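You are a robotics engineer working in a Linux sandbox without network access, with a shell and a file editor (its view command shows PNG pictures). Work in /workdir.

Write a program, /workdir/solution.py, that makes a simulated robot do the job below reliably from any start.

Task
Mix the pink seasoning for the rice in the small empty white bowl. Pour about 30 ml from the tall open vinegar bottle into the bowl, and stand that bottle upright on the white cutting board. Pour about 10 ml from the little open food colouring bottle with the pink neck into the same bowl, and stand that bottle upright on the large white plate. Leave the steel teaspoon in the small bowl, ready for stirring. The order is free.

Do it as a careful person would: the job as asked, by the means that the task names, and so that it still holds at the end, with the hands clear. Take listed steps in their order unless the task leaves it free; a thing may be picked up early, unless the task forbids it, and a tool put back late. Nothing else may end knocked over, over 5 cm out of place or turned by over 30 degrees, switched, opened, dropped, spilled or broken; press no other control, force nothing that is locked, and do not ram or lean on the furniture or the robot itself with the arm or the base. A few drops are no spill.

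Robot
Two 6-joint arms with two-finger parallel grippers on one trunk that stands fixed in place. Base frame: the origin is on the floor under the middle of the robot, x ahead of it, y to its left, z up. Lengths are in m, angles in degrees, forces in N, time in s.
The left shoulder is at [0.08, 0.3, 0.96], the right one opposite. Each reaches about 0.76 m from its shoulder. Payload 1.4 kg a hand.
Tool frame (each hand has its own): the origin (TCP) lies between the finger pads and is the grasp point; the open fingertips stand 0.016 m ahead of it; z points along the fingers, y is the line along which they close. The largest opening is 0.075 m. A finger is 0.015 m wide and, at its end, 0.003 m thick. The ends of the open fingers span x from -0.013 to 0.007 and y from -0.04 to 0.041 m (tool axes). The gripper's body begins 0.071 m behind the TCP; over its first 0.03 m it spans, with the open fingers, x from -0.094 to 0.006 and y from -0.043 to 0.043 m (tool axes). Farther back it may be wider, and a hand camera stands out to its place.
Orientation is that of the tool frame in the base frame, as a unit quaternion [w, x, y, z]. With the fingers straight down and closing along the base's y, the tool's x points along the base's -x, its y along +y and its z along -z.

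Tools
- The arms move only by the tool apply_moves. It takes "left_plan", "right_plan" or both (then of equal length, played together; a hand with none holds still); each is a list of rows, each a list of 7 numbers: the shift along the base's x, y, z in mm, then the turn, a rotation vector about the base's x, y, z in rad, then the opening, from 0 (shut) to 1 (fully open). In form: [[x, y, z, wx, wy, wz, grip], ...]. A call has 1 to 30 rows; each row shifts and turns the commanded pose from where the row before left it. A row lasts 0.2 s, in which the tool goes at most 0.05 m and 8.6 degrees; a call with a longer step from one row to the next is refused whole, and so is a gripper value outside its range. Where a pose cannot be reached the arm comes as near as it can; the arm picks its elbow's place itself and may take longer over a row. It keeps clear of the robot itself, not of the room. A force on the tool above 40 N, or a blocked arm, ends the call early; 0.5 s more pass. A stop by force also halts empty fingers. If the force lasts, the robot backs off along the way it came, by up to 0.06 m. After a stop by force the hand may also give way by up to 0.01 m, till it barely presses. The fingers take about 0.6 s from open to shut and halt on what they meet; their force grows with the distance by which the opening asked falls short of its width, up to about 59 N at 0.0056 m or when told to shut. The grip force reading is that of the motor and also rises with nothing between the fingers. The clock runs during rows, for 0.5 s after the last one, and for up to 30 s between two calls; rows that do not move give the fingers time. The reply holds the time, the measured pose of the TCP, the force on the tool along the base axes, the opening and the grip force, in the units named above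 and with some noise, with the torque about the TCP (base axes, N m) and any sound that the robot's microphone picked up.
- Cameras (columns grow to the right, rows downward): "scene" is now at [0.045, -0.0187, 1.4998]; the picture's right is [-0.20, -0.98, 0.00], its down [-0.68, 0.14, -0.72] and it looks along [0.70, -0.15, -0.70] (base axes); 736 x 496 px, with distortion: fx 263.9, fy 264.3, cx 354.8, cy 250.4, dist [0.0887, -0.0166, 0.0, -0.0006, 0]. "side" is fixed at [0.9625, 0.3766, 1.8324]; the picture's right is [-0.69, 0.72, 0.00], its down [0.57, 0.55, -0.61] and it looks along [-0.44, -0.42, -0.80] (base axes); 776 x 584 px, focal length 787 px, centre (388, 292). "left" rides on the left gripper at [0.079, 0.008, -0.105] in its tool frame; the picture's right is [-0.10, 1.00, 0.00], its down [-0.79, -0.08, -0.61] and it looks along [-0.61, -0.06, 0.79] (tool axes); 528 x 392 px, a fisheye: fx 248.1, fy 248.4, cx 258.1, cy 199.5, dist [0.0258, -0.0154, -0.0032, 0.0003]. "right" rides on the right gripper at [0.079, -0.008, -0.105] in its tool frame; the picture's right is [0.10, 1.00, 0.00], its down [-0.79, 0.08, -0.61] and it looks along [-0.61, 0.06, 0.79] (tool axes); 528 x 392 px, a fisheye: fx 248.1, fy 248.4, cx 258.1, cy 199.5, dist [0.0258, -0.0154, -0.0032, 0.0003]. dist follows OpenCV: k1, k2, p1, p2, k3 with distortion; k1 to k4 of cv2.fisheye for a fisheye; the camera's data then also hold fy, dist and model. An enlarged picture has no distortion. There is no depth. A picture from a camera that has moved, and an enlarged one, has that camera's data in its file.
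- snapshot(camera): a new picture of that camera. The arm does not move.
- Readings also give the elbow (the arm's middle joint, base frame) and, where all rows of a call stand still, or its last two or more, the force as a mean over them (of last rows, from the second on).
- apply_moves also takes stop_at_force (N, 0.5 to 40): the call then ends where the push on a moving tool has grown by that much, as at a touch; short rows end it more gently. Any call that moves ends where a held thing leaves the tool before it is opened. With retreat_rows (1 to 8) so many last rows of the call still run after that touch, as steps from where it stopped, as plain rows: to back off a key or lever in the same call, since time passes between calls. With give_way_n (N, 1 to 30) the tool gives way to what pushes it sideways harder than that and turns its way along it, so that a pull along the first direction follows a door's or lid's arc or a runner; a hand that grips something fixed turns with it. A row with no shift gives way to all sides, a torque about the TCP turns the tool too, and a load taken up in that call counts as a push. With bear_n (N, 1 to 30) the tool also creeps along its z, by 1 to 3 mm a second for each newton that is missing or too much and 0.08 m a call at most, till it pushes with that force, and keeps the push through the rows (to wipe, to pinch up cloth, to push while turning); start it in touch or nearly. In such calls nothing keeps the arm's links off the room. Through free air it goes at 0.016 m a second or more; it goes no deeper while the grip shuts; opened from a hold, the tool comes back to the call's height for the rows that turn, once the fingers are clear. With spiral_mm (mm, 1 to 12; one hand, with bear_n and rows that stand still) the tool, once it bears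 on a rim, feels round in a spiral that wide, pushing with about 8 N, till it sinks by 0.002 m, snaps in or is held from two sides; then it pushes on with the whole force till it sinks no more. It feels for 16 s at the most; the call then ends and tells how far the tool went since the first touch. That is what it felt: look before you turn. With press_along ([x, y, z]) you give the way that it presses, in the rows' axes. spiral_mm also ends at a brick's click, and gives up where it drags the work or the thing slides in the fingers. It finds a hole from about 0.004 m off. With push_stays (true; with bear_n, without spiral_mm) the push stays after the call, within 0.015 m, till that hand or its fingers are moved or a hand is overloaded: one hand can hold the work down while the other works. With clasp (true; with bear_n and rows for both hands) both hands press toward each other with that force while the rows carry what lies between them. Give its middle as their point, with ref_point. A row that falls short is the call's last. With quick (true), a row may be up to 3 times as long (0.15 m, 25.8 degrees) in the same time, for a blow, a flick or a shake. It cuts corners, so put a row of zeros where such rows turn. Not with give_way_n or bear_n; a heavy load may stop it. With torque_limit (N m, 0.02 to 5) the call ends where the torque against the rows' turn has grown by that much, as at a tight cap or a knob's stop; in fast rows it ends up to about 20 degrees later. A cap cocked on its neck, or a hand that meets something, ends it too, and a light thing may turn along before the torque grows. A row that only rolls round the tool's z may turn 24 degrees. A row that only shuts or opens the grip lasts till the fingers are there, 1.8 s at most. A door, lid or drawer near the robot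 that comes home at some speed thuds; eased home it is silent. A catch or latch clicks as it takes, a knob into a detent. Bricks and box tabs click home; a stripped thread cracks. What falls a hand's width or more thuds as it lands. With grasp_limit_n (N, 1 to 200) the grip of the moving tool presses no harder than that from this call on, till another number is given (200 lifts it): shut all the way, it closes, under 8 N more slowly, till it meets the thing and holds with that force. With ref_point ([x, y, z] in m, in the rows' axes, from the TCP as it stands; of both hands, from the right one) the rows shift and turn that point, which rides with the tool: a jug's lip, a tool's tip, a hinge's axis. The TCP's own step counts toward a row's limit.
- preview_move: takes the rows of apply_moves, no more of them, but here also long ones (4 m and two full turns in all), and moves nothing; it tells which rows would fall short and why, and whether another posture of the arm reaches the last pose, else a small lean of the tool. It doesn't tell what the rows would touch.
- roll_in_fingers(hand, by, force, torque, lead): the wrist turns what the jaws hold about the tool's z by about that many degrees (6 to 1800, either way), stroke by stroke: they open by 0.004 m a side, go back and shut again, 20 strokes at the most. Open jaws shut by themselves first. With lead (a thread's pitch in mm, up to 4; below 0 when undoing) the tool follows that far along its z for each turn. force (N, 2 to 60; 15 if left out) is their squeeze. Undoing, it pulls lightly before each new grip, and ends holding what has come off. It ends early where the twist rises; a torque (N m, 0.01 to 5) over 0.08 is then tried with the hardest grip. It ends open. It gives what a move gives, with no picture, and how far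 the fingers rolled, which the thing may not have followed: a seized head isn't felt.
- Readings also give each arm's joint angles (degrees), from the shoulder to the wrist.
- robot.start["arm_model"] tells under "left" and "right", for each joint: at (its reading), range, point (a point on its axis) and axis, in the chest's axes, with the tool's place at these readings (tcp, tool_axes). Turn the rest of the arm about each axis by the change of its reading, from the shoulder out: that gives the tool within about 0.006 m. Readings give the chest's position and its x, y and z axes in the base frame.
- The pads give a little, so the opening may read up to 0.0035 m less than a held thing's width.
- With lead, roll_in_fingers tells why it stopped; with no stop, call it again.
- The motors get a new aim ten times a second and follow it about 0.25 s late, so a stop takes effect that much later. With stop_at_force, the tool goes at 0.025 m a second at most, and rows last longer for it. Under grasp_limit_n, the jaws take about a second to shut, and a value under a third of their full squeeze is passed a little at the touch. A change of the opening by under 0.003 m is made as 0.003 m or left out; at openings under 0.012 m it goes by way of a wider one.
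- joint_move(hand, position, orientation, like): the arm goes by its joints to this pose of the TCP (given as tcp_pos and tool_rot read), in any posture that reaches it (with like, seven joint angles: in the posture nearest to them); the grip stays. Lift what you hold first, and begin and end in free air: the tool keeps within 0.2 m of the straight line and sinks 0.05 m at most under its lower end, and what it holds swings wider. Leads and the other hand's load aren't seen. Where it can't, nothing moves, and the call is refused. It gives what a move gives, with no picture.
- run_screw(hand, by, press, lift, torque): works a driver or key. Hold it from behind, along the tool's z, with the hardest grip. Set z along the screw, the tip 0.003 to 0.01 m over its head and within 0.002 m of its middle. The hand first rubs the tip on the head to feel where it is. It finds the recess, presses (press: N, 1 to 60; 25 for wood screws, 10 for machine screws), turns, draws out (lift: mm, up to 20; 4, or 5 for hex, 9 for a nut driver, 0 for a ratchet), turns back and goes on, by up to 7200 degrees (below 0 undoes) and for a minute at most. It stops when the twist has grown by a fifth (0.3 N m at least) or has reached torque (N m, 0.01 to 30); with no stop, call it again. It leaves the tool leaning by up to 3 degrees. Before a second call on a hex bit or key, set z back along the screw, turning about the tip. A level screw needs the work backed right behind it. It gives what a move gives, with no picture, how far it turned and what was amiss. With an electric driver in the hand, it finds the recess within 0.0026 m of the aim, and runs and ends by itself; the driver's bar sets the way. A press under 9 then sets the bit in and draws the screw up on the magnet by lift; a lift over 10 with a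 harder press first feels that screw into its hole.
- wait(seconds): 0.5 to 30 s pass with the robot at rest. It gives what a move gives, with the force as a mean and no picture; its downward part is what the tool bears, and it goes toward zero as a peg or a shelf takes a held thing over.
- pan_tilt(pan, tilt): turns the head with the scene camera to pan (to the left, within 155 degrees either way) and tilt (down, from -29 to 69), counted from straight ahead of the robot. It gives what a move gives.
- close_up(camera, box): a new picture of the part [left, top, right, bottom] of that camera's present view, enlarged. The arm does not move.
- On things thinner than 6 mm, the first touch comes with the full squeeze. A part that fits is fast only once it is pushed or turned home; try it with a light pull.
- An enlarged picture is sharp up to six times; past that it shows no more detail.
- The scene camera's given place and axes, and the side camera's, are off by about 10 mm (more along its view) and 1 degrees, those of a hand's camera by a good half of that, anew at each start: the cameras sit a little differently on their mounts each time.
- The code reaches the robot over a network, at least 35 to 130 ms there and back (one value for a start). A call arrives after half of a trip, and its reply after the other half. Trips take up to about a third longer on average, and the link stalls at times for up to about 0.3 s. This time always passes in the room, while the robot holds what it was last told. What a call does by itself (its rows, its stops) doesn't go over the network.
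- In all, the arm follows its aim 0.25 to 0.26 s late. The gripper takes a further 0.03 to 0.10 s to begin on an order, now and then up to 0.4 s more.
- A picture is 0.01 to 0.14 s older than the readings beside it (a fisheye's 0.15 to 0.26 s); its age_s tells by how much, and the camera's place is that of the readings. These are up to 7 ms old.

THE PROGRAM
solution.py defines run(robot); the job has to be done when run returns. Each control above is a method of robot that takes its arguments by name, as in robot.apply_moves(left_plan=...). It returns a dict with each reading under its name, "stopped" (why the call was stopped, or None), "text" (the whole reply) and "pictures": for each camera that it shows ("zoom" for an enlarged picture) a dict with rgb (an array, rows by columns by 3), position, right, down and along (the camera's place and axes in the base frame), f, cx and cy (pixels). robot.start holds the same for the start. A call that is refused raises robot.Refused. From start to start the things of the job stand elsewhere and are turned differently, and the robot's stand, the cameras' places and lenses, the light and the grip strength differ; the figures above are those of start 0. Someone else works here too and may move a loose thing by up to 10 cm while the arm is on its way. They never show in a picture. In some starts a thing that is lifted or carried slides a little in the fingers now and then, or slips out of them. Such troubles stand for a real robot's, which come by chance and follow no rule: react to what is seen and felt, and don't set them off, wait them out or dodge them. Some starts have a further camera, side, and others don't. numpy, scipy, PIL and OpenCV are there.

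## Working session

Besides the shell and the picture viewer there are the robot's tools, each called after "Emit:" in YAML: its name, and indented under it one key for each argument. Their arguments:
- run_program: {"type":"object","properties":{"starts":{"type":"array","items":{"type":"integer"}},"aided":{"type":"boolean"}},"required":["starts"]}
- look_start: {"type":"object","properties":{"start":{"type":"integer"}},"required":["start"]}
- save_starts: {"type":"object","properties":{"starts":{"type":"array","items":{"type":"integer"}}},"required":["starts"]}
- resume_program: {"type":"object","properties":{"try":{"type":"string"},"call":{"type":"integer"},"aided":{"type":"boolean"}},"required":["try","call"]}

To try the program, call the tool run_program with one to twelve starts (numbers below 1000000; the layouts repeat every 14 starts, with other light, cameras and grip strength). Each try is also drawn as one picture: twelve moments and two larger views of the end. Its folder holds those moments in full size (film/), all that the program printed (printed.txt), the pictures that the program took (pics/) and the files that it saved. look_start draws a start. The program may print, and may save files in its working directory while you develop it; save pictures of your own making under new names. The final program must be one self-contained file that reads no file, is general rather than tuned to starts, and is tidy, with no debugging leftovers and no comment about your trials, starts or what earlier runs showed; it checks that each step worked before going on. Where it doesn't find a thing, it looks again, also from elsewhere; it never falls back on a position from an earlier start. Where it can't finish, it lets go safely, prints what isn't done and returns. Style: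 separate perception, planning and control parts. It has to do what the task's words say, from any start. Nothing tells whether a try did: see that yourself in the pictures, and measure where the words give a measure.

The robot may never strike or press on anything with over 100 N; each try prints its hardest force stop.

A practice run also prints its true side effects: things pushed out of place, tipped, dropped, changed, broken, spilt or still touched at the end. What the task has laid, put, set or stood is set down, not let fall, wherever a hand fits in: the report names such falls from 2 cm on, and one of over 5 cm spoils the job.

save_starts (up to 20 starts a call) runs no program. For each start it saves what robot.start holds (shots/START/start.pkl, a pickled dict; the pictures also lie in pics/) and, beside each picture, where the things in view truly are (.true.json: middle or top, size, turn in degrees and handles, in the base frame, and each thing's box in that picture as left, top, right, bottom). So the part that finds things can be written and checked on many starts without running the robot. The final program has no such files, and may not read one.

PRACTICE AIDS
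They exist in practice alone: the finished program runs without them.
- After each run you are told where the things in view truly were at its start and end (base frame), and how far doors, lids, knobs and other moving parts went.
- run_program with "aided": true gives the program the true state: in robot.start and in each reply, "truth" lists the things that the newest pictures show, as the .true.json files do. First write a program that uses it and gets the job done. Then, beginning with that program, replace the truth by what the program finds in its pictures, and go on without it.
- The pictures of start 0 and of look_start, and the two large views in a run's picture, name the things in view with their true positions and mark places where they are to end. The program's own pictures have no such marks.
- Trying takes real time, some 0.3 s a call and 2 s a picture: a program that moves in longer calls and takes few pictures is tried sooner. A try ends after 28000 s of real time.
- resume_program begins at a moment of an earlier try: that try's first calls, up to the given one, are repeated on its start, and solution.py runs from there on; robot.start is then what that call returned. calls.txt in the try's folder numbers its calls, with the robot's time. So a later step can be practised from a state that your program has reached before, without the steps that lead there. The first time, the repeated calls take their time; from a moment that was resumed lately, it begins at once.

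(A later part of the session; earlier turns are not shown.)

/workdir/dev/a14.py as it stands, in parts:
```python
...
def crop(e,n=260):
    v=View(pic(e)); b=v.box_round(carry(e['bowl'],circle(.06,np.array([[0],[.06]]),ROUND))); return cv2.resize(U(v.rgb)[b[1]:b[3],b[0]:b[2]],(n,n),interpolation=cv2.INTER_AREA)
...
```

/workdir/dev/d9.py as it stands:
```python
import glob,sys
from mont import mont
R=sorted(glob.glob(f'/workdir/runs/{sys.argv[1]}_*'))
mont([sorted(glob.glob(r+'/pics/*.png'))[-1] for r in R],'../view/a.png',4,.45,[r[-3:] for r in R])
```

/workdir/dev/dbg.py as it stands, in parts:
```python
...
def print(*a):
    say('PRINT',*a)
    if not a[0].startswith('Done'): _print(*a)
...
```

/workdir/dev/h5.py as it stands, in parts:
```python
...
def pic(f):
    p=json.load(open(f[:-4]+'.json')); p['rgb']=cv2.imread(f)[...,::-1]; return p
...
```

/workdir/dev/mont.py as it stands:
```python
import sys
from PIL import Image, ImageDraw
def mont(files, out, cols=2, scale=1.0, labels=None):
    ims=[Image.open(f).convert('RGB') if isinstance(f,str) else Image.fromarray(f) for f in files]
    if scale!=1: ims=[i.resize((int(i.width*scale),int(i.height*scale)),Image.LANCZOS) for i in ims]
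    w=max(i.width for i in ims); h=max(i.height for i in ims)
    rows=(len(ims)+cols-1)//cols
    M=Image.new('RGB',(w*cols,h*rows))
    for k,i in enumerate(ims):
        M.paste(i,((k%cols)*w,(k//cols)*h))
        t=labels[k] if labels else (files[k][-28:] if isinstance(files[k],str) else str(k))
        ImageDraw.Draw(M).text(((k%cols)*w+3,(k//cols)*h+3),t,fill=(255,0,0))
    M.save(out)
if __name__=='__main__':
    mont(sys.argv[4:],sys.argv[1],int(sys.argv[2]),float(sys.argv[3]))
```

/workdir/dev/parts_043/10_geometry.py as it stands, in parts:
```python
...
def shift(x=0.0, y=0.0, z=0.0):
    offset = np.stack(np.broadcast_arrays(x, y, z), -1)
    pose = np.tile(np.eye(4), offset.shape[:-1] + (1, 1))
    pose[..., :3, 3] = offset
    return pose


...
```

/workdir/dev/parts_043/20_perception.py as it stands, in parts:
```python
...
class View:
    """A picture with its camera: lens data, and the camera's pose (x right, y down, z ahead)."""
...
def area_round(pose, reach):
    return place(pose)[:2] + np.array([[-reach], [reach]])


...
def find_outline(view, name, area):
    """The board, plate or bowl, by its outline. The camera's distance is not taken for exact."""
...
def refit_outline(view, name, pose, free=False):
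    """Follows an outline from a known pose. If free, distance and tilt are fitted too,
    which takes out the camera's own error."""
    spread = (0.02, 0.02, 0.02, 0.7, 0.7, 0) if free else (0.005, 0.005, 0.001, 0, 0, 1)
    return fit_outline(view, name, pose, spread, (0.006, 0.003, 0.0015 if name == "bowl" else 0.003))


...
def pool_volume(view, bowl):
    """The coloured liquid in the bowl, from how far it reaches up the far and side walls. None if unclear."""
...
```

Emit:
run_program:
  starts: [273,274,275,276,277,278,279,280,281,282,283,284]

```text
start 273: the program ran to its end; ended at 452 s after 269 calls; force stops 0; side effects: none; picture: runs/051_start273/film.png
truly, at the start (base frame, m): rice vinegar bottle middle [0.687, -0.268, 0.999], turned 53.0 degrees; small rice bowl middle [0.563, -0.138, 0.93], turned 70.0 degrees; board top [0.815, -0.02, 0.911], turned -88.0 degrees; food colouring bottle middle [0.648, 0.002, 0.943], turned -78.0 degrees; serving plate top [0.488, 0.258, 0.906], turned 174.0 degrees; teaspoon middle [0.414, -0.032, 0.907], turned -98.0 degrees; serving plate middle [0.488, 0.258, 0.91], turned 174.0 degrees; vinegar cap middle [0.55, -0.4, 0.908], turned -90.0 degrees; right unit drawer middle [0.627, -0.3, 0.78], slid to 0.0 (shut 0.0, open 0.475); colouring cap middle [0.65, 0.33, 0.908], turned -90.0 degrees; right middle cupboard door middle [0.429, 0.176, 0.51], turned to 0.0 degrees (shut 0.0, open 108.0)
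truly, at the end (base frame, m): rice vinegar bottle middle [0.739, 0.081, 1.01], turned 99.0 degrees; small rice bowl middle [0.563, -0.138, 0.93], turned 70.0 degrees; board top [0.815, -0.02, 0.911], turned -89.0 degrees; food colouring bottle middle [0.505, 0.254, 0.949], turned -55.0 degrees; serving plate top [0.488, 0.258, 0.906], turned 174.0 degrees; teaspoon middle [0.602, -0.114, 0.954], turned -148.0 degrees; vinegar cap middle [0.55, -0.4, 0.908], turned -90.0 degrees
truly, parts that move: right unit drawer slides from 0 (shut) to 475 (open) mm: 0 at the start, 0 to 0 on the way, 0 at the end; right middle cupboard door turns from 0 (shut) to 108 (open) degrees: 0 at the start, 0 to 0 on the way, 0 at the end; lunch box catch turns from 0 (shut) to 100 (open) degrees: 0 at the start, 0 to 0 on the way, 0 at the end; lunch box lid turns from 0 (shut) to 105 (open) degrees: -0 at the start, -0 to -0 on the way, -0 at the end
Done: 10.1 of 10 ml colouring poured
Done: colouring bottle on the plate
Done: 34.7 of 30 ml vinegar poured
Done: vinegar bottle on the board
Done: spoon in the bowl

start 274: the program ran to its end; ended at 465 s after 268 calls; force stops 0; side effects: none; picture: runs/051_start274/film.png
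truly, at the start (base frame, m): rice vinegar bottle middle [0.44, -0.178, 0.999], turned -157.0 degrees; small rice bowl middle [0.524, -0.049, 0.93], turned 66.0 degrees; board top [0.765, 0.03, 0.911], turned -88.0 degrees; food colouring bottle middle [0.584, 0.116, 0.943], turned 26.0 degrees; serving plate top [0.468, 0.379, 0.906], turned -95.0 degrees; teaspoon middle [0.41, -0.05, 0.907], turned -90.0 degrees; vinegar cap middle [0.5, -0.35, 0.908], turned -90.0 degrees; serving plate middle [0.468, 0.379, 0.91], turned -95.0 degrees; right unit drawer middle [0.577, -0.25, 0.78], slid to 0.0 (shut 0.0, open 0.475); colouring cap middle [0.6, 0.38, 0.908], turned -90.0 degrees; right middle cupboard door middle [0.379, 0.226, 0.51], turned to 0.0 degrees (shut 0.0, open 108.0)
truly, at the end (base frame, m): rice vinegar bottle middle [0.706, 0.129, 1.01], turned -126.0 degrees; small rice bowl middle [0.524, -0.049, 0.93], turned 66.0 degrees; board top [0.765, 0.03, 0.911], turned -89.0 degrees; food colouring bottle middle [0.475, 0.379, 0.949], turned 55.0 degrees; serving plate top [0.468, 0.379, 0.906], turned -95.0 degrees; teaspoon middle [0.55, -0.023, 0.95], turned -150.0 degrees; serving plate middle [0.468, 0.379, 0.91], turned -95.0 degrees
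truly, parts that move: right unit drawer slides from 0 (shut) to 475 (open) mm: 0 at the start, 0 to 0 on the way, 0 at the end; right middle cupboard door turns from 0 (shut) to 108 (open) degrees: 0 at the start, 0 to 0 on the way, 0 at the end
Trying again: the right arm has stopped in row 10 (right hand): the held thing left the tool; the commanded pose is now the measured one
Done: 10.4 of 10 ml colouring poured
Done: colouring bottle on the plate
Done: 33.1 of 30 ml vinegar poured
Done: vinegar bottle on the board
Done: spoon in the bowl

start 275: the program ran to its end; ended at 410 s after 239 calls; force stops 0; side effects: none; picture: runs/051_start275/film.png
truly, at the start (base frame, m): rice vinegar bottle middle [0.558, -0.1, 0.999], turned 16.0 degrees; small rice bowl middle [0.519, 0.055, 0.93], turned 121.0 degrees; board top [0.765, 0.03, 0.911], turned -88.0 degrees; food colouring bottle middle [0.391, 0.064, 0.943], turned -163.0 degrees; serving plate top [0.52, 0.27, 0.906], turned -90.0 degrees; teaspoon middle [0.418, -0.108, 0.907], turned 81.0 degrees; serving plate middle [0.52, 0.27, 0.91], turned -90.0 degrees; vinegar cap middle [0.5, -0.35, 0.908], turned -90.0 degrees; right unit drawer middle [0.577, -0.25, 0.78], slid to 0.0 (shut 0.0, open 0.475); colouring cap middle [0.6, 0.38, 0.908], turned -90.0 degrees; right middle cupboard door middle [0.379, 0.226, 0.51], turned to 0.0 degrees (shut 0.0, open 108.0)
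truly, at the end (base frame, m): rice vinegar bottle middle [0.707, -0.068, 1.01], turned -20.0 degrees; small rice bowl middle [0.519, 0.055, 0.93], turned 121.0 degrees; board top [0.765, 0.03, 0.911], turned -88.0 degrees; food colouring bottle middle [0.522, 0.269, 0.949], turned -142.0 degrees; serving plate top [0.52, 0.27, 0.906], turned -90.0 degrees; teaspoon middle [0.536, 0.02, 0.951], turned 107.0 degrees
truly, parts that move: right unit drawer slides from 0 (shut) to 475 (open) mm: 0 at the start, 0 to 0 on the way, 0 at the end; right middle cupboard door turns from 0 (shut) to 108 (open) degrees: 0 at the start, 0 to 0 on the way, 0 at the end; lunch box catch turns from 0 (shut) to 100 (open) degrees: 0 at the start, 0 to 0 on the way, 0 at the end
Done: 9.6 of 10 ml colouring poured
Done: colouring bottle on the plate
Done: 30.1 of 30 ml vinegar poured
Done: vinegar bottle on the board
Done: spoon in the bowl

start 276: the program ran to its end; ended at 432 s after 254 calls; force stops 0; side effects: none; picture: runs/051_start276/film.png
truly, at the start (base frame, m): rice vinegar bottle middle [0.528, -0.256, 0.999], turned -111.0 degrees; small rice bowl middle [0.6, -0.107, 0.93], turned 179.0 degrees; board top [0.815, -0.02, 0.911], turned -88.0 degrees; food colouring bottle middle [0.512, 0.001, 0.943], turned 116.0 degrees; serving plate top [0.464, 0.208, 0.906], turned -1.0 degrees; teaspoon middle [0.441, -0.05, 0.907], turned 101.0 degrees; serving plate middle [0.464, 0.208, 0.91], turned -1.0 degrees; vinegar cap middle [0.55, -0.4, 0.908], turned -90.0 degrees; right unit drawer middle [0.627, -0.3, 0.78], slid to 0.0 (shut 0.0, open 0.475); colouring cap middle [0.65, 0.33, 0.908], turned -90.0 degrees; right middle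 cupboard door middle [0.429, 0.176, 0.51], turned to 0.0 degrees (shut 0.0, open 108.0)
truly, at the end (base frame, m): rice vinegar bottle middle [0.76, -0.144, 1.01], turned -89.0 degrees; small rice bowl middle [0.6, -0.107, 0.93], turned 179.0 degrees; board top [0.815, -0.02, 0.911], turned -89.0 degrees; food colouring bottle middle [0.474, 0.215, 0.949], turned 153.0 degrees; serving plate top [0.464, 0.208, 0.906], turned -1.0 degrees; teaspoon middle [0.64, -0.106, 0.951], turned 171.0 degrees
truly, parts that move: right unit drawer slides from 0 (shut) to 475 (open) mm: 0 at the start, 0 to 0 on the way, 0 at the end; right middle cupboard door turns from 0 (shut) to 108 (open) degrees: 0 at the start, 0 to 0 on the way, 0 at the end; lunch box catch turns from 0 (shut) to 100 (open) degrees: 0 at the start, 0 to 0 on the way, 0 at the end
Done: 10.9 of 10 ml colouring poured
Done: colouring bottle on the plate
Done: 30.1 of 30 ml vinegar poured
Done: vinegar bottle on the board
Done: spoon in the bowl

start 277: the program ran to its end; ended at 411 s after 234 calls; force stops 0; side effects: none; picture: runs/051_start277/film.png
truly, at the start (base frame, m): rice vinegar bottle middle [0.574, -0.292, 0.999], turned 67.0 degrees; small rice bowl middle [0.528, 0.059, 0.93], turned 39.0 degrees; board top [0.765, 0.08, 0.911], turned -88.0 degrees; food colouring bottle middle [0.383, 0.19, 0.943], turned -17.0 degrees; serving plate top [0.52, 0.32, 0.906], turned -90.0 degrees; teaspoon middle [0.39, 0.041, 0.907], turned 111.0 degrees; vinegar cap middle [0.5, -0.3, 0.908], turned -90.0 degrees; serving plate middle [0.52, 0.32, 0.91], turned -90.0 degrees; right unit drawer middle [0.577, -0.2, 0.78], slid to 0.0 (shut 0.0, open 0.475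); colouring cap middle [0.6, 0.43, 0.908], turned -90.0 degrees; right middle cupboard door middle [0.379, 0.276, 0.51], turned to 0.0 degrees (shut 0.0, open 108.0)
truly, at the end (base frame, m): rice vinegar bottle middle [0.697, -0.051, 1.01], turned 101.0 degrees; small rice bowl middle [0.528, 0.059, 0.93], turned 39.0 degrees; board top [0.765, 0.08, 0.911], turned -89.0 degrees; food colouring bottle middle [0.527, 0.319, 0.949], turned -2.0 degrees; serving plate top [0.52, 0.32, 0.906], turned -90.0 degrees; teaspoon middle [0.553, 0.037, 0.949], turned 131.0 degrees
truly, parts that move: right unit drawer slides from 0 (shut) to 475 (open) mm: 0 at the start, 0 to 0 on the way, 0 at the end; right middle cupboard door turns from 0 (shut) to 108 (open) degrees: 0 at the start, 0 to 0 on the way, 0 at the end; lunch box catch turns from 0 (shut) to 100 (open) degrees: 0 at the start, 0 to 0 on the way, 0 at the end; lunch box lid turns from 0 (shut) to 105 (open) degrees: -0 at the start, -0 to -0 on the way, -0 at the end
Done: 9.7 of 10 ml colouring poured
Done: colouring bottle on the plate
Done: 30.6 of 30 ml vinegar poured
Done: vinegar bottle on the board
Done: spoon in the bowl

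start 278: the program ran to its end; ended at 407 s after 245 calls; force stops 0; side effects: none; picture: runs/051_start278/film.png
truly, at the start (base frame, m): rice vinegar bottle middle [0.55, -0.15, 0.999], turned 102.0 degrees; small rice bowl middle [0.595, -0.03, 0.93], turned 105.0 degrees; board top [0.815, -0.02, 0.911], turned -88.0 degrees; food colouring bottle middle [0.473, 0.054, 0.943], turned 7.0 degrees; serving plate top [0.487, 0.229, 0.906], turned -104.0 degrees; teaspoon middle [0.409, -0.114, 0.907], turned 89.0 degrees; serving plate middle [0.487, 0.229, 0.91], turned -104.0 degrees; vinegar cap middle [0.55, -0.4, 0.908], turned -90.0 degrees; right unit drawer middle [0.627, -0.3, 0.78], slid to 0.0 (shut 0.0, open 0.475); colouring cap middle [0.65, 0.33, 0.908], turned -90.0 degrees; right middle cupboard door middle [0.429, 0.176, 0.51], turned to 0.0 degrees (shut 0.0, open 108.0)
truly, at the end (base frame, m): rice vinegar bottle middle [0.76, -0.111, 1.01], turned 81.0 degrees; small rice bowl middle [0.595, -0.03, 0.93], turned 106.0 degrees; board top [0.815, -0.02, 0.911], turned -89.0 degrees; food colouring bottle middle [0.493, 0.235, 0.949], turned 31.0 degrees; serving plate top [0.487, 0.229, 0.906], turned -104.0 degrees; teaspoon middle [0.623, -0.004, 0.951], turned -125.0 degrees
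truly, parts that move: right unit drawer slides from 0 (shut) to 475 (open) mm: 0 at the start, 0 to 0 on the way, 0 at the end; right middle cupboard door turns from 0 (shut) to 108 (open) degrees: 0 at the start, 0 to 0 on the way, 0 at the end
Done: 10.4 of 10 ml colouring poured
Done: colouring bottle on the plate
Done: 31.6 of 30 ml vinegar poured
Done: vinegar bottle on the board
Done: spoon in the bowl

start 279: the program ran to its end; ended at 460 s after 268 calls; force stops 0; side effects: none; picture: runs/051_start279/film.png
truly, at the start (base frame, m): rice vinegar bottle middle [0.384, -0.239, 0.999], turned 55.0 degrees; small rice bowl middle [0.527, -0.084, 0.93], turned -21.0 degrees; board top [0.765, 0.03, 0.911], turned -88.0 degrees; food colouring bottle middle [0.574, 0.077, 0.943], turned 134.0 degrees; serving plate top [0.52, 0.27, 0.906], turned -90.0 degrees; teaspoon middle [0.392, -0.083, 0.907], turned 90.0 degrees; vinegar cap middle [0.5, -0.35, 0.908], turned -90.0 degrees; serving plate middle [0.52, 0.27, 0.91], turned -90.0 degrees; colouring cap middle [0.6, 0.38, 0.908], turned -90.0 degrees; right unit drawer middle [0.577, -0.25, 0.78], slid to 0.0 (shut 0.0, open 0.475); right middle cupboard door middle [0.379, 0.226, 0.51], turned to 0.0 degrees (shut 0.0, open 108.0)
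truly, at the end (base frame, m): rice vinegar bottle middle [0.707, 0.053, 1.01], turned 93.0 degrees; small rice bowl middle [0.527, -0.084, 0.93], turned -21.0 degrees; board top [0.765, 0.03, 0.911], turned -88.0 degrees; food colouring bottle middle [0.526, 0.264, 0.949], turned 141.0 degrees; serving plate top [0.52, 0.27, 0.906], turned -90.0 degrees; teaspoon middle [0.558, -0.072, 0.949], turned -160.0 degrees
truly, parts that move: right unit drawer slides from 0 (shut) to 475 (open) mm: 0 at the start, 0 to 0 on the way, 0 at the end; right middle cupboard door turns from 0 (shut) to 108 (open) degrees: 0 at the start, 0 to 0 on the way, 0 at the end
Trying again: the colouring is not quite where it was expected
Done: 9.7 of 10 ml colouring poured
Done: colouring bottle on the plate
Done: 31.6 of 30 ml vinegar poured
Done: vinegar bottle on the board
Done: spoon in the bowl

start 280: the program ran to its end; ended at 435 s after 251 calls; force stops 0; side effects: none; picture: runs/051_start280/film.png
truly, at the start (base frame, m): rice vinegar bottle middle [0.629, -0.229, 0.999], turned -92.0 degrees; small rice bowl middle [0.502, -0.042, 0.93], turned 126.0 degrees; board top [0.815, -0.02, 0.911], turned -88.0 degrees; food colouring bottle middle [0.62, -0.039, 0.943], turned -17.0 degrees; serving plate top [0.57, 0.22, 0.906], turned -90.0 degrees; teaspoon middle [0.452, -0.214, 0.907], turned -162.0 degrees; vinegar cap middle [0.55, -0.4, 0.908], turned -90.0 degrees; serving plate middle [0.57, 0.22, 0.91], turned -90.0 degrees; right unit drawer middle [0.627, -0.3, 0.78], slid to 0.0 (shut 0.0, open 0.475); colouring cap middle [0.65, 0.33, 0.908], turned -90.0 degrees; right middle cupboard door middle [0.429, 0.176, 0.51],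 turned to 0.0 degrees (shut 0.0, open 108.0)
truly, at the end (base frame, m): rice vinegar bottle middle [0.769, -0.098, 1.01], turned -98.0 degrees; small rice bowl middle [0.502, -0.042, 0.93], turned 126.0 degrees; board top [0.815, -0.02, 0.911], turned -89.0 degrees; food colouring bottle middle [0.579, 0.218, 0.949], turned 12.0 degrees; serving plate top [0.57, 0.22, 0.906], turned -90.0 degrees; teaspoon middle [0.535, -0.02, 0.952], turned -147.0 degrees; vinegar cap middle [0.55, -0.4, 0.908], turned -90.0 degrees
truly, parts that move: right unit drawer slides from 0 (shut) to 475 (open) mm: 0 at the start, 0 to 0 on the way, 0 at the end; right middle cupboard door turns from 0 (shut) to 108 (open) degrees: 0 at the start, 0 to 0 on the way, 0 at the end; lunch box catch turns from 0 (shut) to 100 (open) degrees: 0 at the start, 0 to 0 on the way, 0 at the end
Trying again: the spoon is not where it was
Done: 9.0 of 10 ml colouring poured
Done: colouring bottle on the plate
Done: 30.4 of 30 ml vinegar poured
Done: vinegar bottle on the board
Done: spoon in the bowl

start 281: the program ran to its end; ended at 419 s after 250 calls; force stops 0; side effects: none; picture: runs/051_start281/film.png
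truly, at the start (base frame, m): rice vinegar bottle middle [0.526, -0.28, 0.999], turned 117.0 degrees; small rice bowl middle [0.552, -0.116, 0.93], turned 173.0 degrees; board top [0.765, -0.07, 0.911], turned -88.0 degrees; food colouring bottle middle [0.42, 0.016, 0.943], turned 169.0 degrees; serving plate top [0.435, 0.205, 0.906], turned 89.0 degrees; teaspoon middle [0.379, -0.257, 0.907], turned 92.0 degrees; serving plate middle [0.435, 0.205, 0.91], turned 89.0 degrees; vinegar cap middle [0.5, -0.45, 0.908], turned -90.0 degrees; right unit drawer middle [0.577, -0.35, 0.78], slid to 0.0 (shut 0.0, open 0.475); colouring cap middle [0.6, 0.28, 0.908], turned -90.0 degrees; left middle cupboard door middle [0.379, 0.574, 0.51], turned to 0.0 degrees (shut 0.0, open 108.0)
truly, at the end (base frame, m): rice vinegar bottle middle [0.716, -0.181, 1.01], turned 92.0 degrees; small rice bowl middle [0.552, -0.116, 0.93], turned 173.0 degrees; board top [0.765, -0.07, 0.911], turned -88.0 degrees; food colouring bottle middle [0.438, 0.212, 0.949], turned 179.0 degrees; serving plate top [0.435, 0.205, 0.906], turned 89.0 degrees; teaspoon middle [0.593, -0.105, 0.952], turned -174.0 degrees; vinegar cap middle [0.5, -0.45, 0.908], turned -90.0 degrees
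truly, parts that move: right unit drawer slides from 0 (shut) to 475 (open) mm: 0 at the start, 0 to 0 on the way, 0 at the end; left middle cupboard door turns from 0 (shut) to 108 (open) degrees: 0 at the start, 0 to 0 on the way, 0 at the end; lunch box catch turns from 0 (shut) to 100 (open) degrees: 0 at the start, 0 to 0 on the way, 0 at the end
Done: 10.1 of 10 ml colouring poured
Done: colouring bottle on the plate
Done: 32.0 of 30 ml vinegar poured
Done: vinegar bottle on the board
Done: spoon in the bowl

start 282: the program ran to its end; ended at 400 s after 234 calls; force stops 0; side effects: none; picture: runs/051_start282/film.png
truly, at the start (base frame, m): rice vinegar bottle middle [0.568, -0.224, 0.999], turned -75.0 degrees; small rice bowl middle [0.529, -0.008, 0.93], turned -125.0 degrees; board top [0.765, 0.03, 0.911], turned -88.0 degrees; food colouring bottle middle [0.482, 0.126, 0.943], turned 71.0 degrees; serving plate top [0.52, 0.27, 0.906], turned -90.0 degrees; teaspoon middle [0.372, 0.066, 0.907], turned -75.0 degrees; serving plate middle [0.52, 0.27, 0.91], turned -90.0 degrees; vinegar cap middle [0.5, -0.35, 0.908], turned -90.0 degrees; right unit drawer middle [0.577, -0.25, 0.78], slid to 0.0 (shut 0.0, open 0.475); colouring cap middle [0.6, 0.38, 0.908], turned -90.0 degrees; right middle cupboard door middle [0.379, 0.226, 0.51], turned to 0.0 degrees (shut 0.0, open 108.0)
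truly, at the end (base frame, m): rice vinegar bottle middle [0.698, -0.049, 1.01], turned -51.0 degrees; small rice bowl middle [0.529, -0.008, 0.93], turned -125.0 degrees; board top [0.765, 0.03, 0.911], turned -89.0 degrees; food colouring bottle middle [0.523, 0.264, 0.949], turned 108.0 degrees; serving plate top [0.52, 0.27, 0.906], turned -90.0 degrees; teaspoon middle [0.559, 0.021, 0.952], turned -133.0 degrees
truly, parts that move: right unit drawer slides from 0 (shut) to 475 (open) mm: 0 at the start, 0 to 0 on the way, 0 at the end; right middle cupboard door turns from 0 (shut) to 108 (open) degrees: 0 at the start, 0 to 0 on the way, 0 at the end; lunch box catch turns from 0 (shut) to 100 (open) degrees: 0 at the start, 0 to 0 on the way, 0 at the end; lunch box lid turns from 0 (shut) to 105 (open) degrees: -0 at the start, -0 to -0 on the way, -0 at the end
Done: 9.3 of 10 ml colouring poured
Done: colouring bottle on the plate
Done: 28.8 of 30 ml vinegar poured
Done: vinegar bottle on the board
Done: spoon in the bowl

start 283: the program ran to its end; ended at 460 s after 268 calls; force stops 0; side effects: none; picture: runs/051_start283/film.png
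truly, at the start (base frame, m): rice vinegar bottle middle [0.547, -0.33, 0.999], turned -12.0 degrees; small rice bowl middle [0.524, -0.128, 0.93], turned 158.0 degrees; board top [0.765, -0.02, 0.911], turned -88.0 degrees; food colouring bottle middle [0.546, 0.04, 0.943], turned -7.0 degrees; serving plate top [0.445, 0.232, 0.906], turned 112.0 degrees; teaspoon middle [0.418, -0.164, 0.907], turned -89.0 degrees; serving plate middle [0.445, 0.232, 0.91], turned 112.0 degrees; vinegar cap middle [0.5, -0.4, 0.908], turned -90.0 degrees; right unit drawer middle [0.577, -0.3, 0.78], slid to 0.0 (shut 0.0, open 0.475); colouring cap middle [0.6, 0.33, 0.908], turned -90.0 degrees; right middle cupboard door middle [0.379, 0.176, 0.51], turned to 0.0 degrees (shut 0.0, open 108.0)
truly, at the end (base frame, m): rice vinegar bottle middle [0.711, -0.124, 1.01], turned 23.0 degrees; small rice bowl middle [0.524, -0.128, 0.93], turned 158.0 degrees; board top [0.765, -0.02, 0.911], turned -88.0 degrees; food colouring bottle middle [0.44, 0.232, 0.949], turned 24.0 degrees; serving plate top [0.445, 0.232, 0.906], turned 112.0 degrees; teaspoon middle [0.565, -0.124, 0.952], turned -174.0 degrees; vinegar cap middle [0.5, -0.4, 0.908], turned -90.0 degrees
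truly, parts that move: right unit drawer slides from 0 (shut) to 475 (open) mm: 0 at the start, 0 to 0 on the way, 0 at the end; right middle cupboard door turns from 0 (shut) to 108 (open) degrees: 0 at the start, 0 to 0 on the way, 0 at the end; lunch box catch turns from 0 (shut) to 100 (open) degrees: 0 at the start, 0 to 0 on the way, 0 at the end
Trying again: the colouring is not quite where it was expected
Done: 10.0 of 10 ml colouring poured
Done: colouring bottle on the plate
Done: 33.0 of 30 ml vinegar poured
Done: vinegar bottle on the board
Done: spoon in the bowl

start 284: the program ran to its end; ended at 429 s after 245 calls; force stops 0; side effects: none; picture: runs/051_start284/film.png
truly, at the start (base frame, m): rice vinegar bottle middle [0.692, -0.32, 0.999], turned 90.0 degrees; small rice bowl middle [0.57, -0.035, 0.93], turned 4.0 degrees; board top [0.815, -0.02, 0.911], turned -88.0 degrees; food colouring bottle middle [0.425, 0.054, 0.943], turned 75.0 degrees; serving plate top [0.487, 0.273, 0.906], turned -20.0 degrees; teaspoon middle [0.507, -0.195, 0.907], turned -1.0 degrees; serving plate middle [0.487, 0.273, 0.91], turned -20.0 degrees; vinegar cap middle [0.55, -0.4, 0.908], turned -90.0 degrees; right unit drawer middle [0.627, -0.3, 0.78], slid to 0.0 (shut 0.0, open 0.475); colouring cap middle [0.65, 0.33, 0.908], turned -90.0 degrees; right middle cupboard door middle [0.429, 0.176, 0.51], turned to 0.0 degrees (shut 0.0, open 108.0)
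truly, at the end (base frame, m): rice vinegar bottle middle [0.759, -0.118, 1.01], turned 113.0 degrees; small rice bowl middle [0.57, -0.035, 0.93], turned 4.0 degrees; board top [0.815, -0.02, 0.911], turned -89.0 degrees; food colouring bottle middle [0.497, 0.278, 0.949], turned 104.0 degrees; serving plate top [0.487, 0.273, 0.906], turned -20.0 degrees; teaspoon middle [0.544, -0.007, 0.95], turned -37.0 degrees
truly, parts that move: right unit drawer slides from 0 (shut) to 475 (open) mm: 0 at the start, 0 to 0 on the way, 0 at the end; right middle cupboard door turns from 0 (shut) to 108 (open) degrees: 0 at the start, 0 to 0 on the way, 0 at the end; lunch box catch turns from 0 (shut) to 100 (open) degrees: 0 at the start, 0 to 0 on the way, 0 at the end; lunch box lid turns from 0 (shut) to 105 (open) degrees: -0 at the start, -0 to -0 on the way, -0 at the end
Trying again: the fingers have missed the spoon
Done: 8.7 of 10 ml colouring poured
Done: colouring bottle on the plate
Done: 28.7 of 30 ml vinegar poured
Done: vinegar bottle on the board
Done: spoon in the bowl
```

```bash
cd /workdir/dev; cmp ../solution.py ../runs/051_start284/solution.py && echo same; cp ../solution.py final_051.py; rm -rf parts_051; cp -r parts parts_051; python3 d9.py 051; cat > ends.py <<'E'
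import glob,sys
from mont import mont
from PIL import Image
import numpy as np
R=sorted(glob.glob(f'/workdir/runs/{sys.argv[1]}_*'))
ims=[]
for r in R:
    im=Image.open(sorted(glob.glob(r+'/film/*.png'))[-1]).convert('RGB')
    w,h=im.size
    ims.append(np.array(im.crop((int(w*.2),int(h*.25),int(w*.75),int(h*.72))).resize((500,290),Image.LANCZOS)))
mont(ims,'../view/b.png',3,1,[r[-3:] for r in R])
E
python3 ends.py 051; grep -v "^Done" ../runs/051_start2*/printed.txt | cut -c1-200 | grep -i trying
```

```text
same
../runs/051_start274/printed.txt:Trying again: the right arm has stopped in row 10 (right hand): the held thing left the tool; the commanded pose is now the measured one
../runs/051_start279/printed.txt:Trying again: the colouring is not quite where it was expected
../runs/051_start280/printed.txt:Trying again: the spoon is not where it was
../runs/051_start283/printed.txt:Trying again: the colouring is not quite where it was expected
../runs/051_start284/printed.txt:Trying again: the fingers have missed the spoon
```

View /workdir/view/a.png

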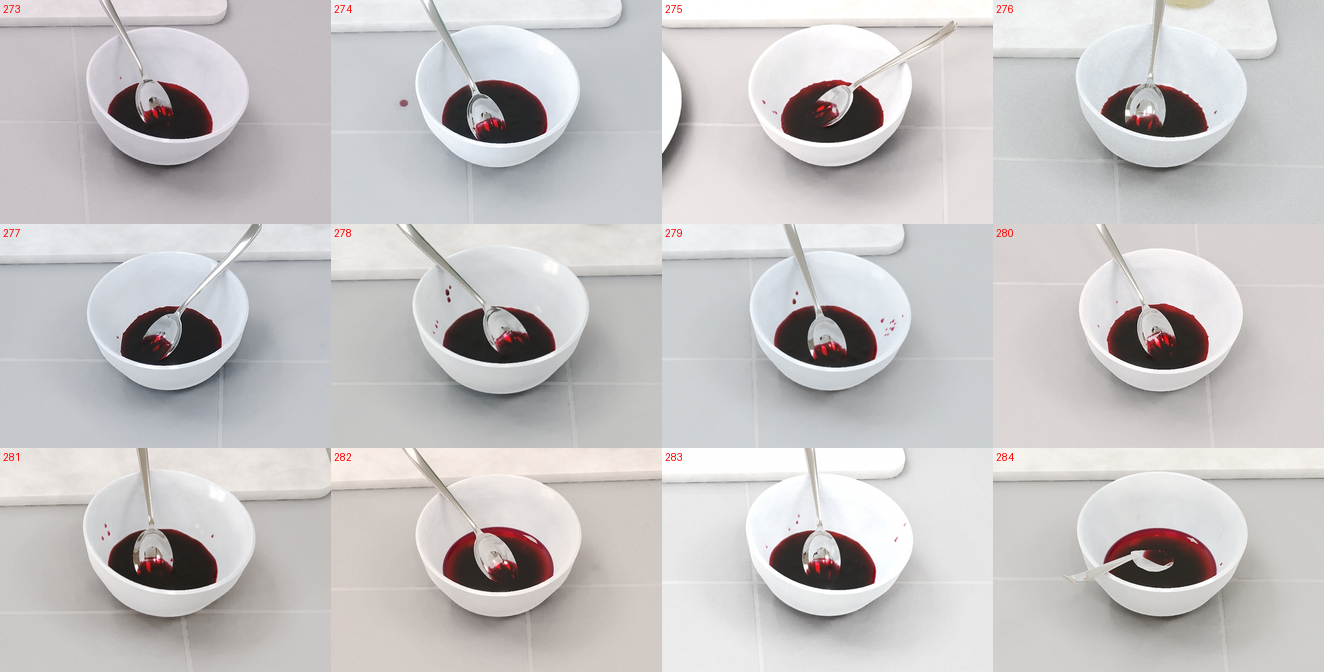

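View /workdir/view/b.png

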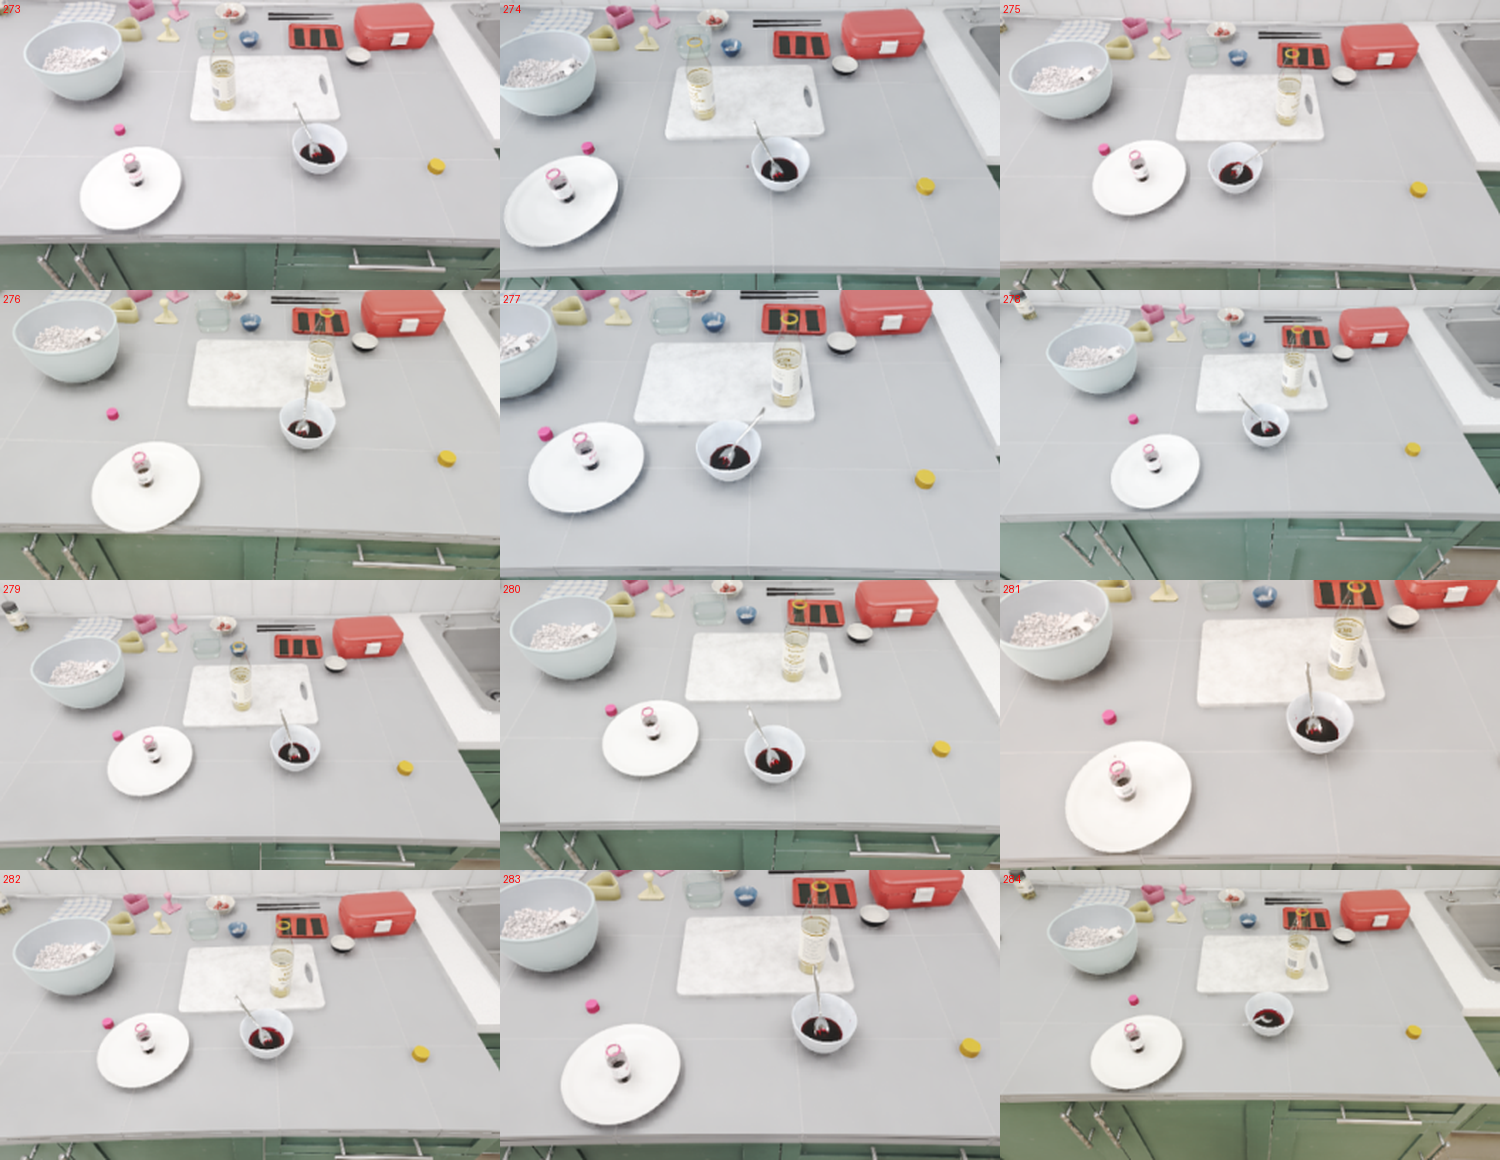

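```bash
cd /workdir/dev; cat h5.py | head -20; for s in 274 284; do echo; echo $s; ls ../runs/051_start$s/pics/*.png | xargs -n1 basename | tr '\n' ' ' | sed 's/.png//g;s/_zoom/z/g'; done; echo; awk '{printf "%s:%s ", $1, substr($4,1,4)}' ../runs/051_start274/calls.txt | cut -c 700-1900
```

```text
import sys,json,glob,cv2,numpy as np
sys.path.insert(0,'/workdir'); from solution import *
def pic(f):
    p=json.load(open(f[:-4]+'.json')); p['rgb']=cv2.imread(f)[...,::-1]; return p
if __name__=='__main__':
  d='../runs/042_start252/pics/'; ims=[]
  for a in (231,236,240,244,248):
    v=joined([View(pic(d+f'{k}_zoom.png')) for k in (a,a+1)])
    s,p=find_ring(v,VINEGAR,WORK_AREA,COUNTER); s2,p2=find_ring(v,VINEGAR,area_round(shift(.762,-.089),.04),COUNTER+.011)
    print(a,round(s,2),place(p).round(3),round(s2,2),place(p2).round(3))
    c=v.pixels(np.array([.762,-.089,1.03])).astype(int)
    ims.append(cv2.resize(v.rgb[max(c[1]-90,0):c[1]+110,c[0]-50:c[0]+50][...,::-1].astype(np.uint8),(300,600),interpolation=cv2.INTER_CUBIC))
  r=cv2.imread(d+'251_right.png'); cv2.imwrite('../view/a.png',np.hstack(ims+[cv2.resize(r,(808,600))]))

274
000_left 000_right 000_scene 000_side 007_left 011z 015z 016_right 020z 024z 026_scene 027z 028z 029z 031z 037z 040z 044z 049z 057z 058z 062z 066z 070z 071z 075z 076z 080z 081z 085z 087z 088z 092z 094z 095z 099z 101z 102z 106z 108z 109z 114z 115z 122z 127z 128z 129z 130z 131z 132z 133z 135z 137z 143z 146z 149z 152_left 158_left 159z 162z 165_left 169z 170_left 173z 174_left 178z 179_left 182z 183_left 187z 188_left 191z 192_left 196z 198z 199_left 202z 205z 206_left 209z 211z 212_left 216z 218z 219_left 222z 223_left 230_left 234z 235z 236z 238z 239z 240z 241z 242z 243z 249z 256z 269z 270z 271z 272z 273z 279z 285z 297z 305z 306z 307z 
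284
000_left 000_right 000_scene 000_side 007_left 011z 015z 016_right 020z 024z 026_scene 027z 028z 029z 031z 036z 039z 042z 044z 052z 053z 056z 059z 064z 065z 069z 070z 074z 077z 078z 082z 084z 085z 089z 091z 092z 096z 097z 102z 103z 110z 115z 116z 117z 118z 119z 120z 121z 123z 125z 131z 134z 139z 141_right 148_right 149z 151z 155_right 158z 161z 162_right 165z 167z 168_right 172z 174z 175_right 179z 181z 182_right 185z 187z 188_right 192z 194z 195_right 199z 200_right 204_right 209z 210z 211z 212z 213z 214z 215z 216z 217z 224z 229z 238z 239z 240z 242z 243z 249z 259z 272z 281z 282z 283z 
los 90:clos 91:appl 92:appl 93:appl 94:clos 95:clos 96:appl 97:appl 98:appl 99:appl 100:appl 101:clos 102:appl 103:appl 104:appl 105:clos 106:clos 107:clos 108:clos 109:clos 110:clos 111:clos 112:clos 113:wait 114:clos 115:appl 116:appl 117:appl 118:appl 119:clos 120:appl 121:appl 122:clos 123:appl 124:appl 125:clos 126:appl 127:snap 128:appl 129:appl 130:wait 131:appl 132:appl 133:snap 134:clos 135:appl 136:clos 137:appl 138:appl 139:snap 140:appl 141:appl 142:clos 143:snap 144:appl 145:appl 146:clos 147:snap 148:appl 149:appl 150:clos 151:snap 152:appl 153:appl 154:clos 155:snap 156:appl 157:appl 158:clos 159:snap 160:appl 161:appl 162:clos 163:snap 164:appl 165:appl 166:clos 167:wait 168:clos 169:snap 170:appl 171:appl 172:clos 173:wait 174:clos 175:snap 176:appl 177:appl 178:clos 179:wait 180:clos 181:snap 182:appl 183:appl 184:clos 185:wait 186:clos 187:snap 188:appl 189:appl 190:clos 191:snap 192:appl 193:appl 194:appl 195:appl 196:appl 197:snap 198:appl 199:appl 200:appl 201:clos 202:clos 203:clos 204:clos 205:clos 206:clos 207:clos 208:clos 209:clos 210:appl 211:appl 212:appl 213:appl 214:clos 215:appl 216:appl 217:appl 218:appl 219:appl 220:appl 221:clos 222:appl 223:appl 2
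```

View /workdir/runs/051_start274/film.png

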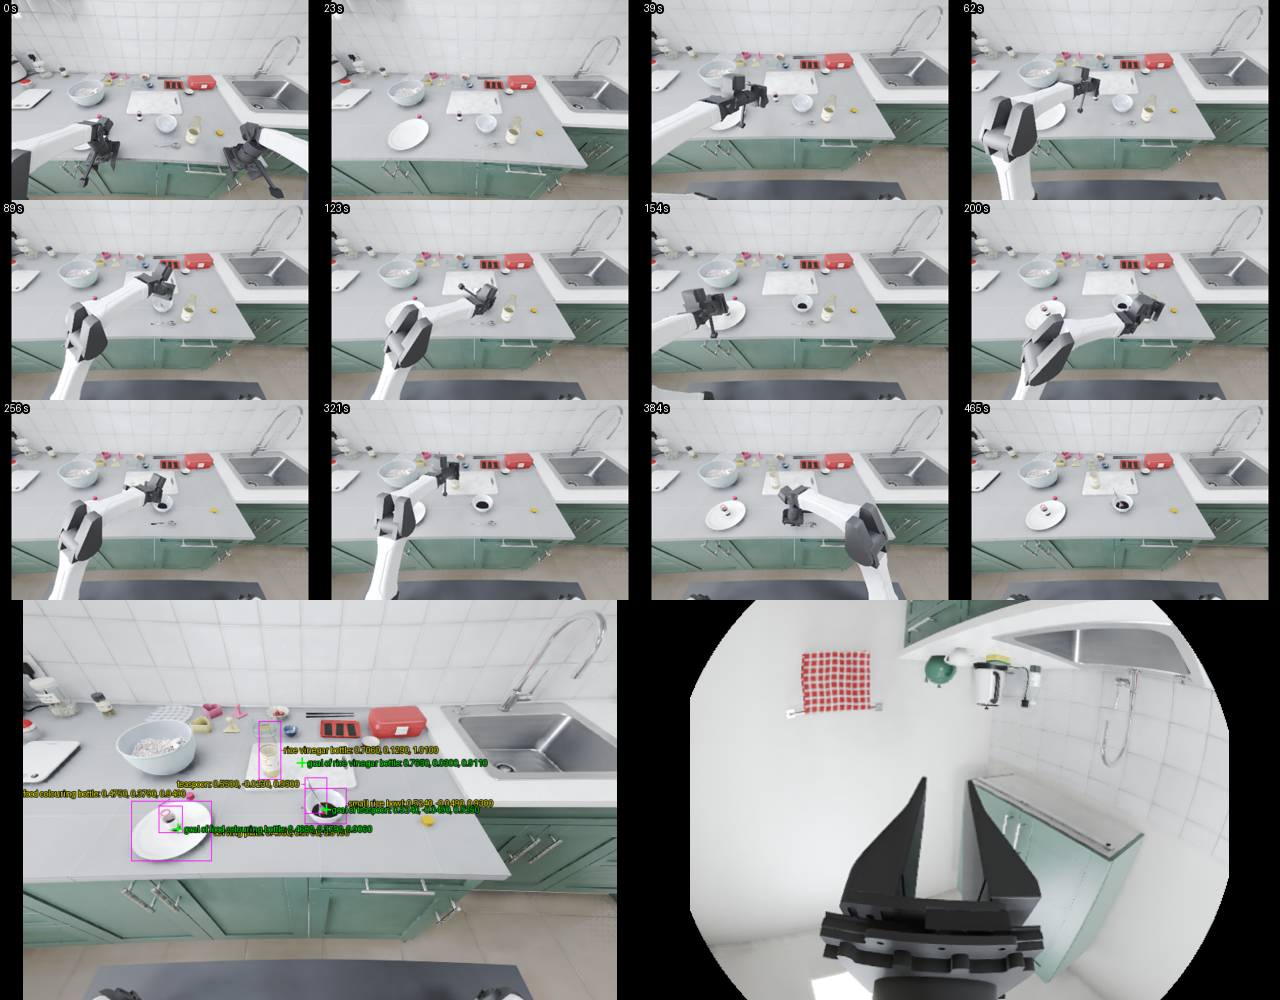

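```bash
cd /workdir/dev; python3 - <<'E'
from h5 import *
from mont import mont
A='../runs/051_start274/pics/';B='../runs/051_start284/pics/'
f=[A+f'{k}_zoom.png' for k in (243,249,256,270,279,285)]+[B+f'{k}_zoom.png' for k in (217,224,229,239,249,259)]
mont(f,'../view/a.png',6,.42,[x[-22:-19]+' '+x[-12:-9] for x in f])
ims=[];lab=[]
for s,xy in ((282,(.529,-.008)),(284,(.57,-.035))):
    out=[]
    for x in sorted(glob.glob(f'../runs/051_start{s}/pics/*_zoom.png')):
        p=pic(x)
        if p['position'][2]<1.4 or p['f']<1500: continue
        v=View(p)
        try:
            sc,b=find_outline(v,'bowl',area_round(shift(*xy),.04))
            if sc<.7: continue
            sc,b=refit_outline(v,'bowl',b,True); vol=pool_volume(v,b)
        except Exception as e: continue
        out.append((x,vol))
    print(s,[(x[-12:-9],None if v is None else round(v,1)) for x,v in out])
    for x,v in out[-6:]: ims.append(x); lab.append(f'{s} {x[-12:-9]} {v}'[:12])
mont(ims,'../view/b.png',6,.36,lab)
E
```

```text
282 [('029', 0.0), ('031', 0.0), ('056', 0.0), ('059', 0.0), ('066', 0.0), ('071', 0.0), ('076', 0.0), ('081', 0.0), ('086', np.float64(3.1)), ('088', np.float64(3.0)), ('093', np.float64(7.4)), ('100', np.float64(9.5)), ('121', np.float64(9.2)), ('122', np.float64(9.4)), ('125', np.float64(9.3)), ('127', np.float64(9.2)), ('129', np.float64(9.2)), ('152', np.float64(9.3)), ('155', np.float64(9.5)), ('162', np.float64(9.7)), ('166', np.float64(9.5)), ('171', np.float64(9.7)), ('175', np.float64(9.4)), ('180', np.float64(7.9)), ('182', np.float64(8.3)), ('187', np.float64(26.6)), ('189', np.float64(26.5)), ('193', np.float64(28.7)), ('195', np.float64(28.1)), ('200', np.float64(42.2)), ('202', np.float64(32.5)), ('206', np.float64(49.2)), ('209', np.float64(38.3)), ('226',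 np.float64(38.2)), ('228', np.float64(38.1)), ('231', np.float64(38.1)), ('259', np.float64(38.3)), ('269', np.float64(49.5))]
284 [('029', 0.0), ('031', 0.0), ('053', 0.0), ('056', 0.0), ('064', 0.0), ('069', 0.0), ('117', np.float64(8.9)), ('118', np.float64(8.3)), ('121', np.float64(8.8)), ('123', np.float64(8.7)), ('125', np.float64(8.8)), ('149', np.float64(8.6)), ('151', np.float64(8.9)), ('161', np.float64(9.0)), ('165', np.float64(7.4)), ('167', np.float64(9.6)), ('172', np.float64(11.0)), ('174', np.float64(11.0)), ('179', np.float64(28.1)), ('181', np.float64(28.1)), ('185', np.float64(33.5)), ('187', np.float64(33.0)), ('192', np.float64(48.3)), ('194', np.float64(37.5)), ('211', np.float64(37.3)), ('212', np.float64(37.0)), ('215', np.float64(37.2)), ('240', np.float64(37.2)), ('272', np.float64(45.2)), ('283', np.float64(48.6))]
```

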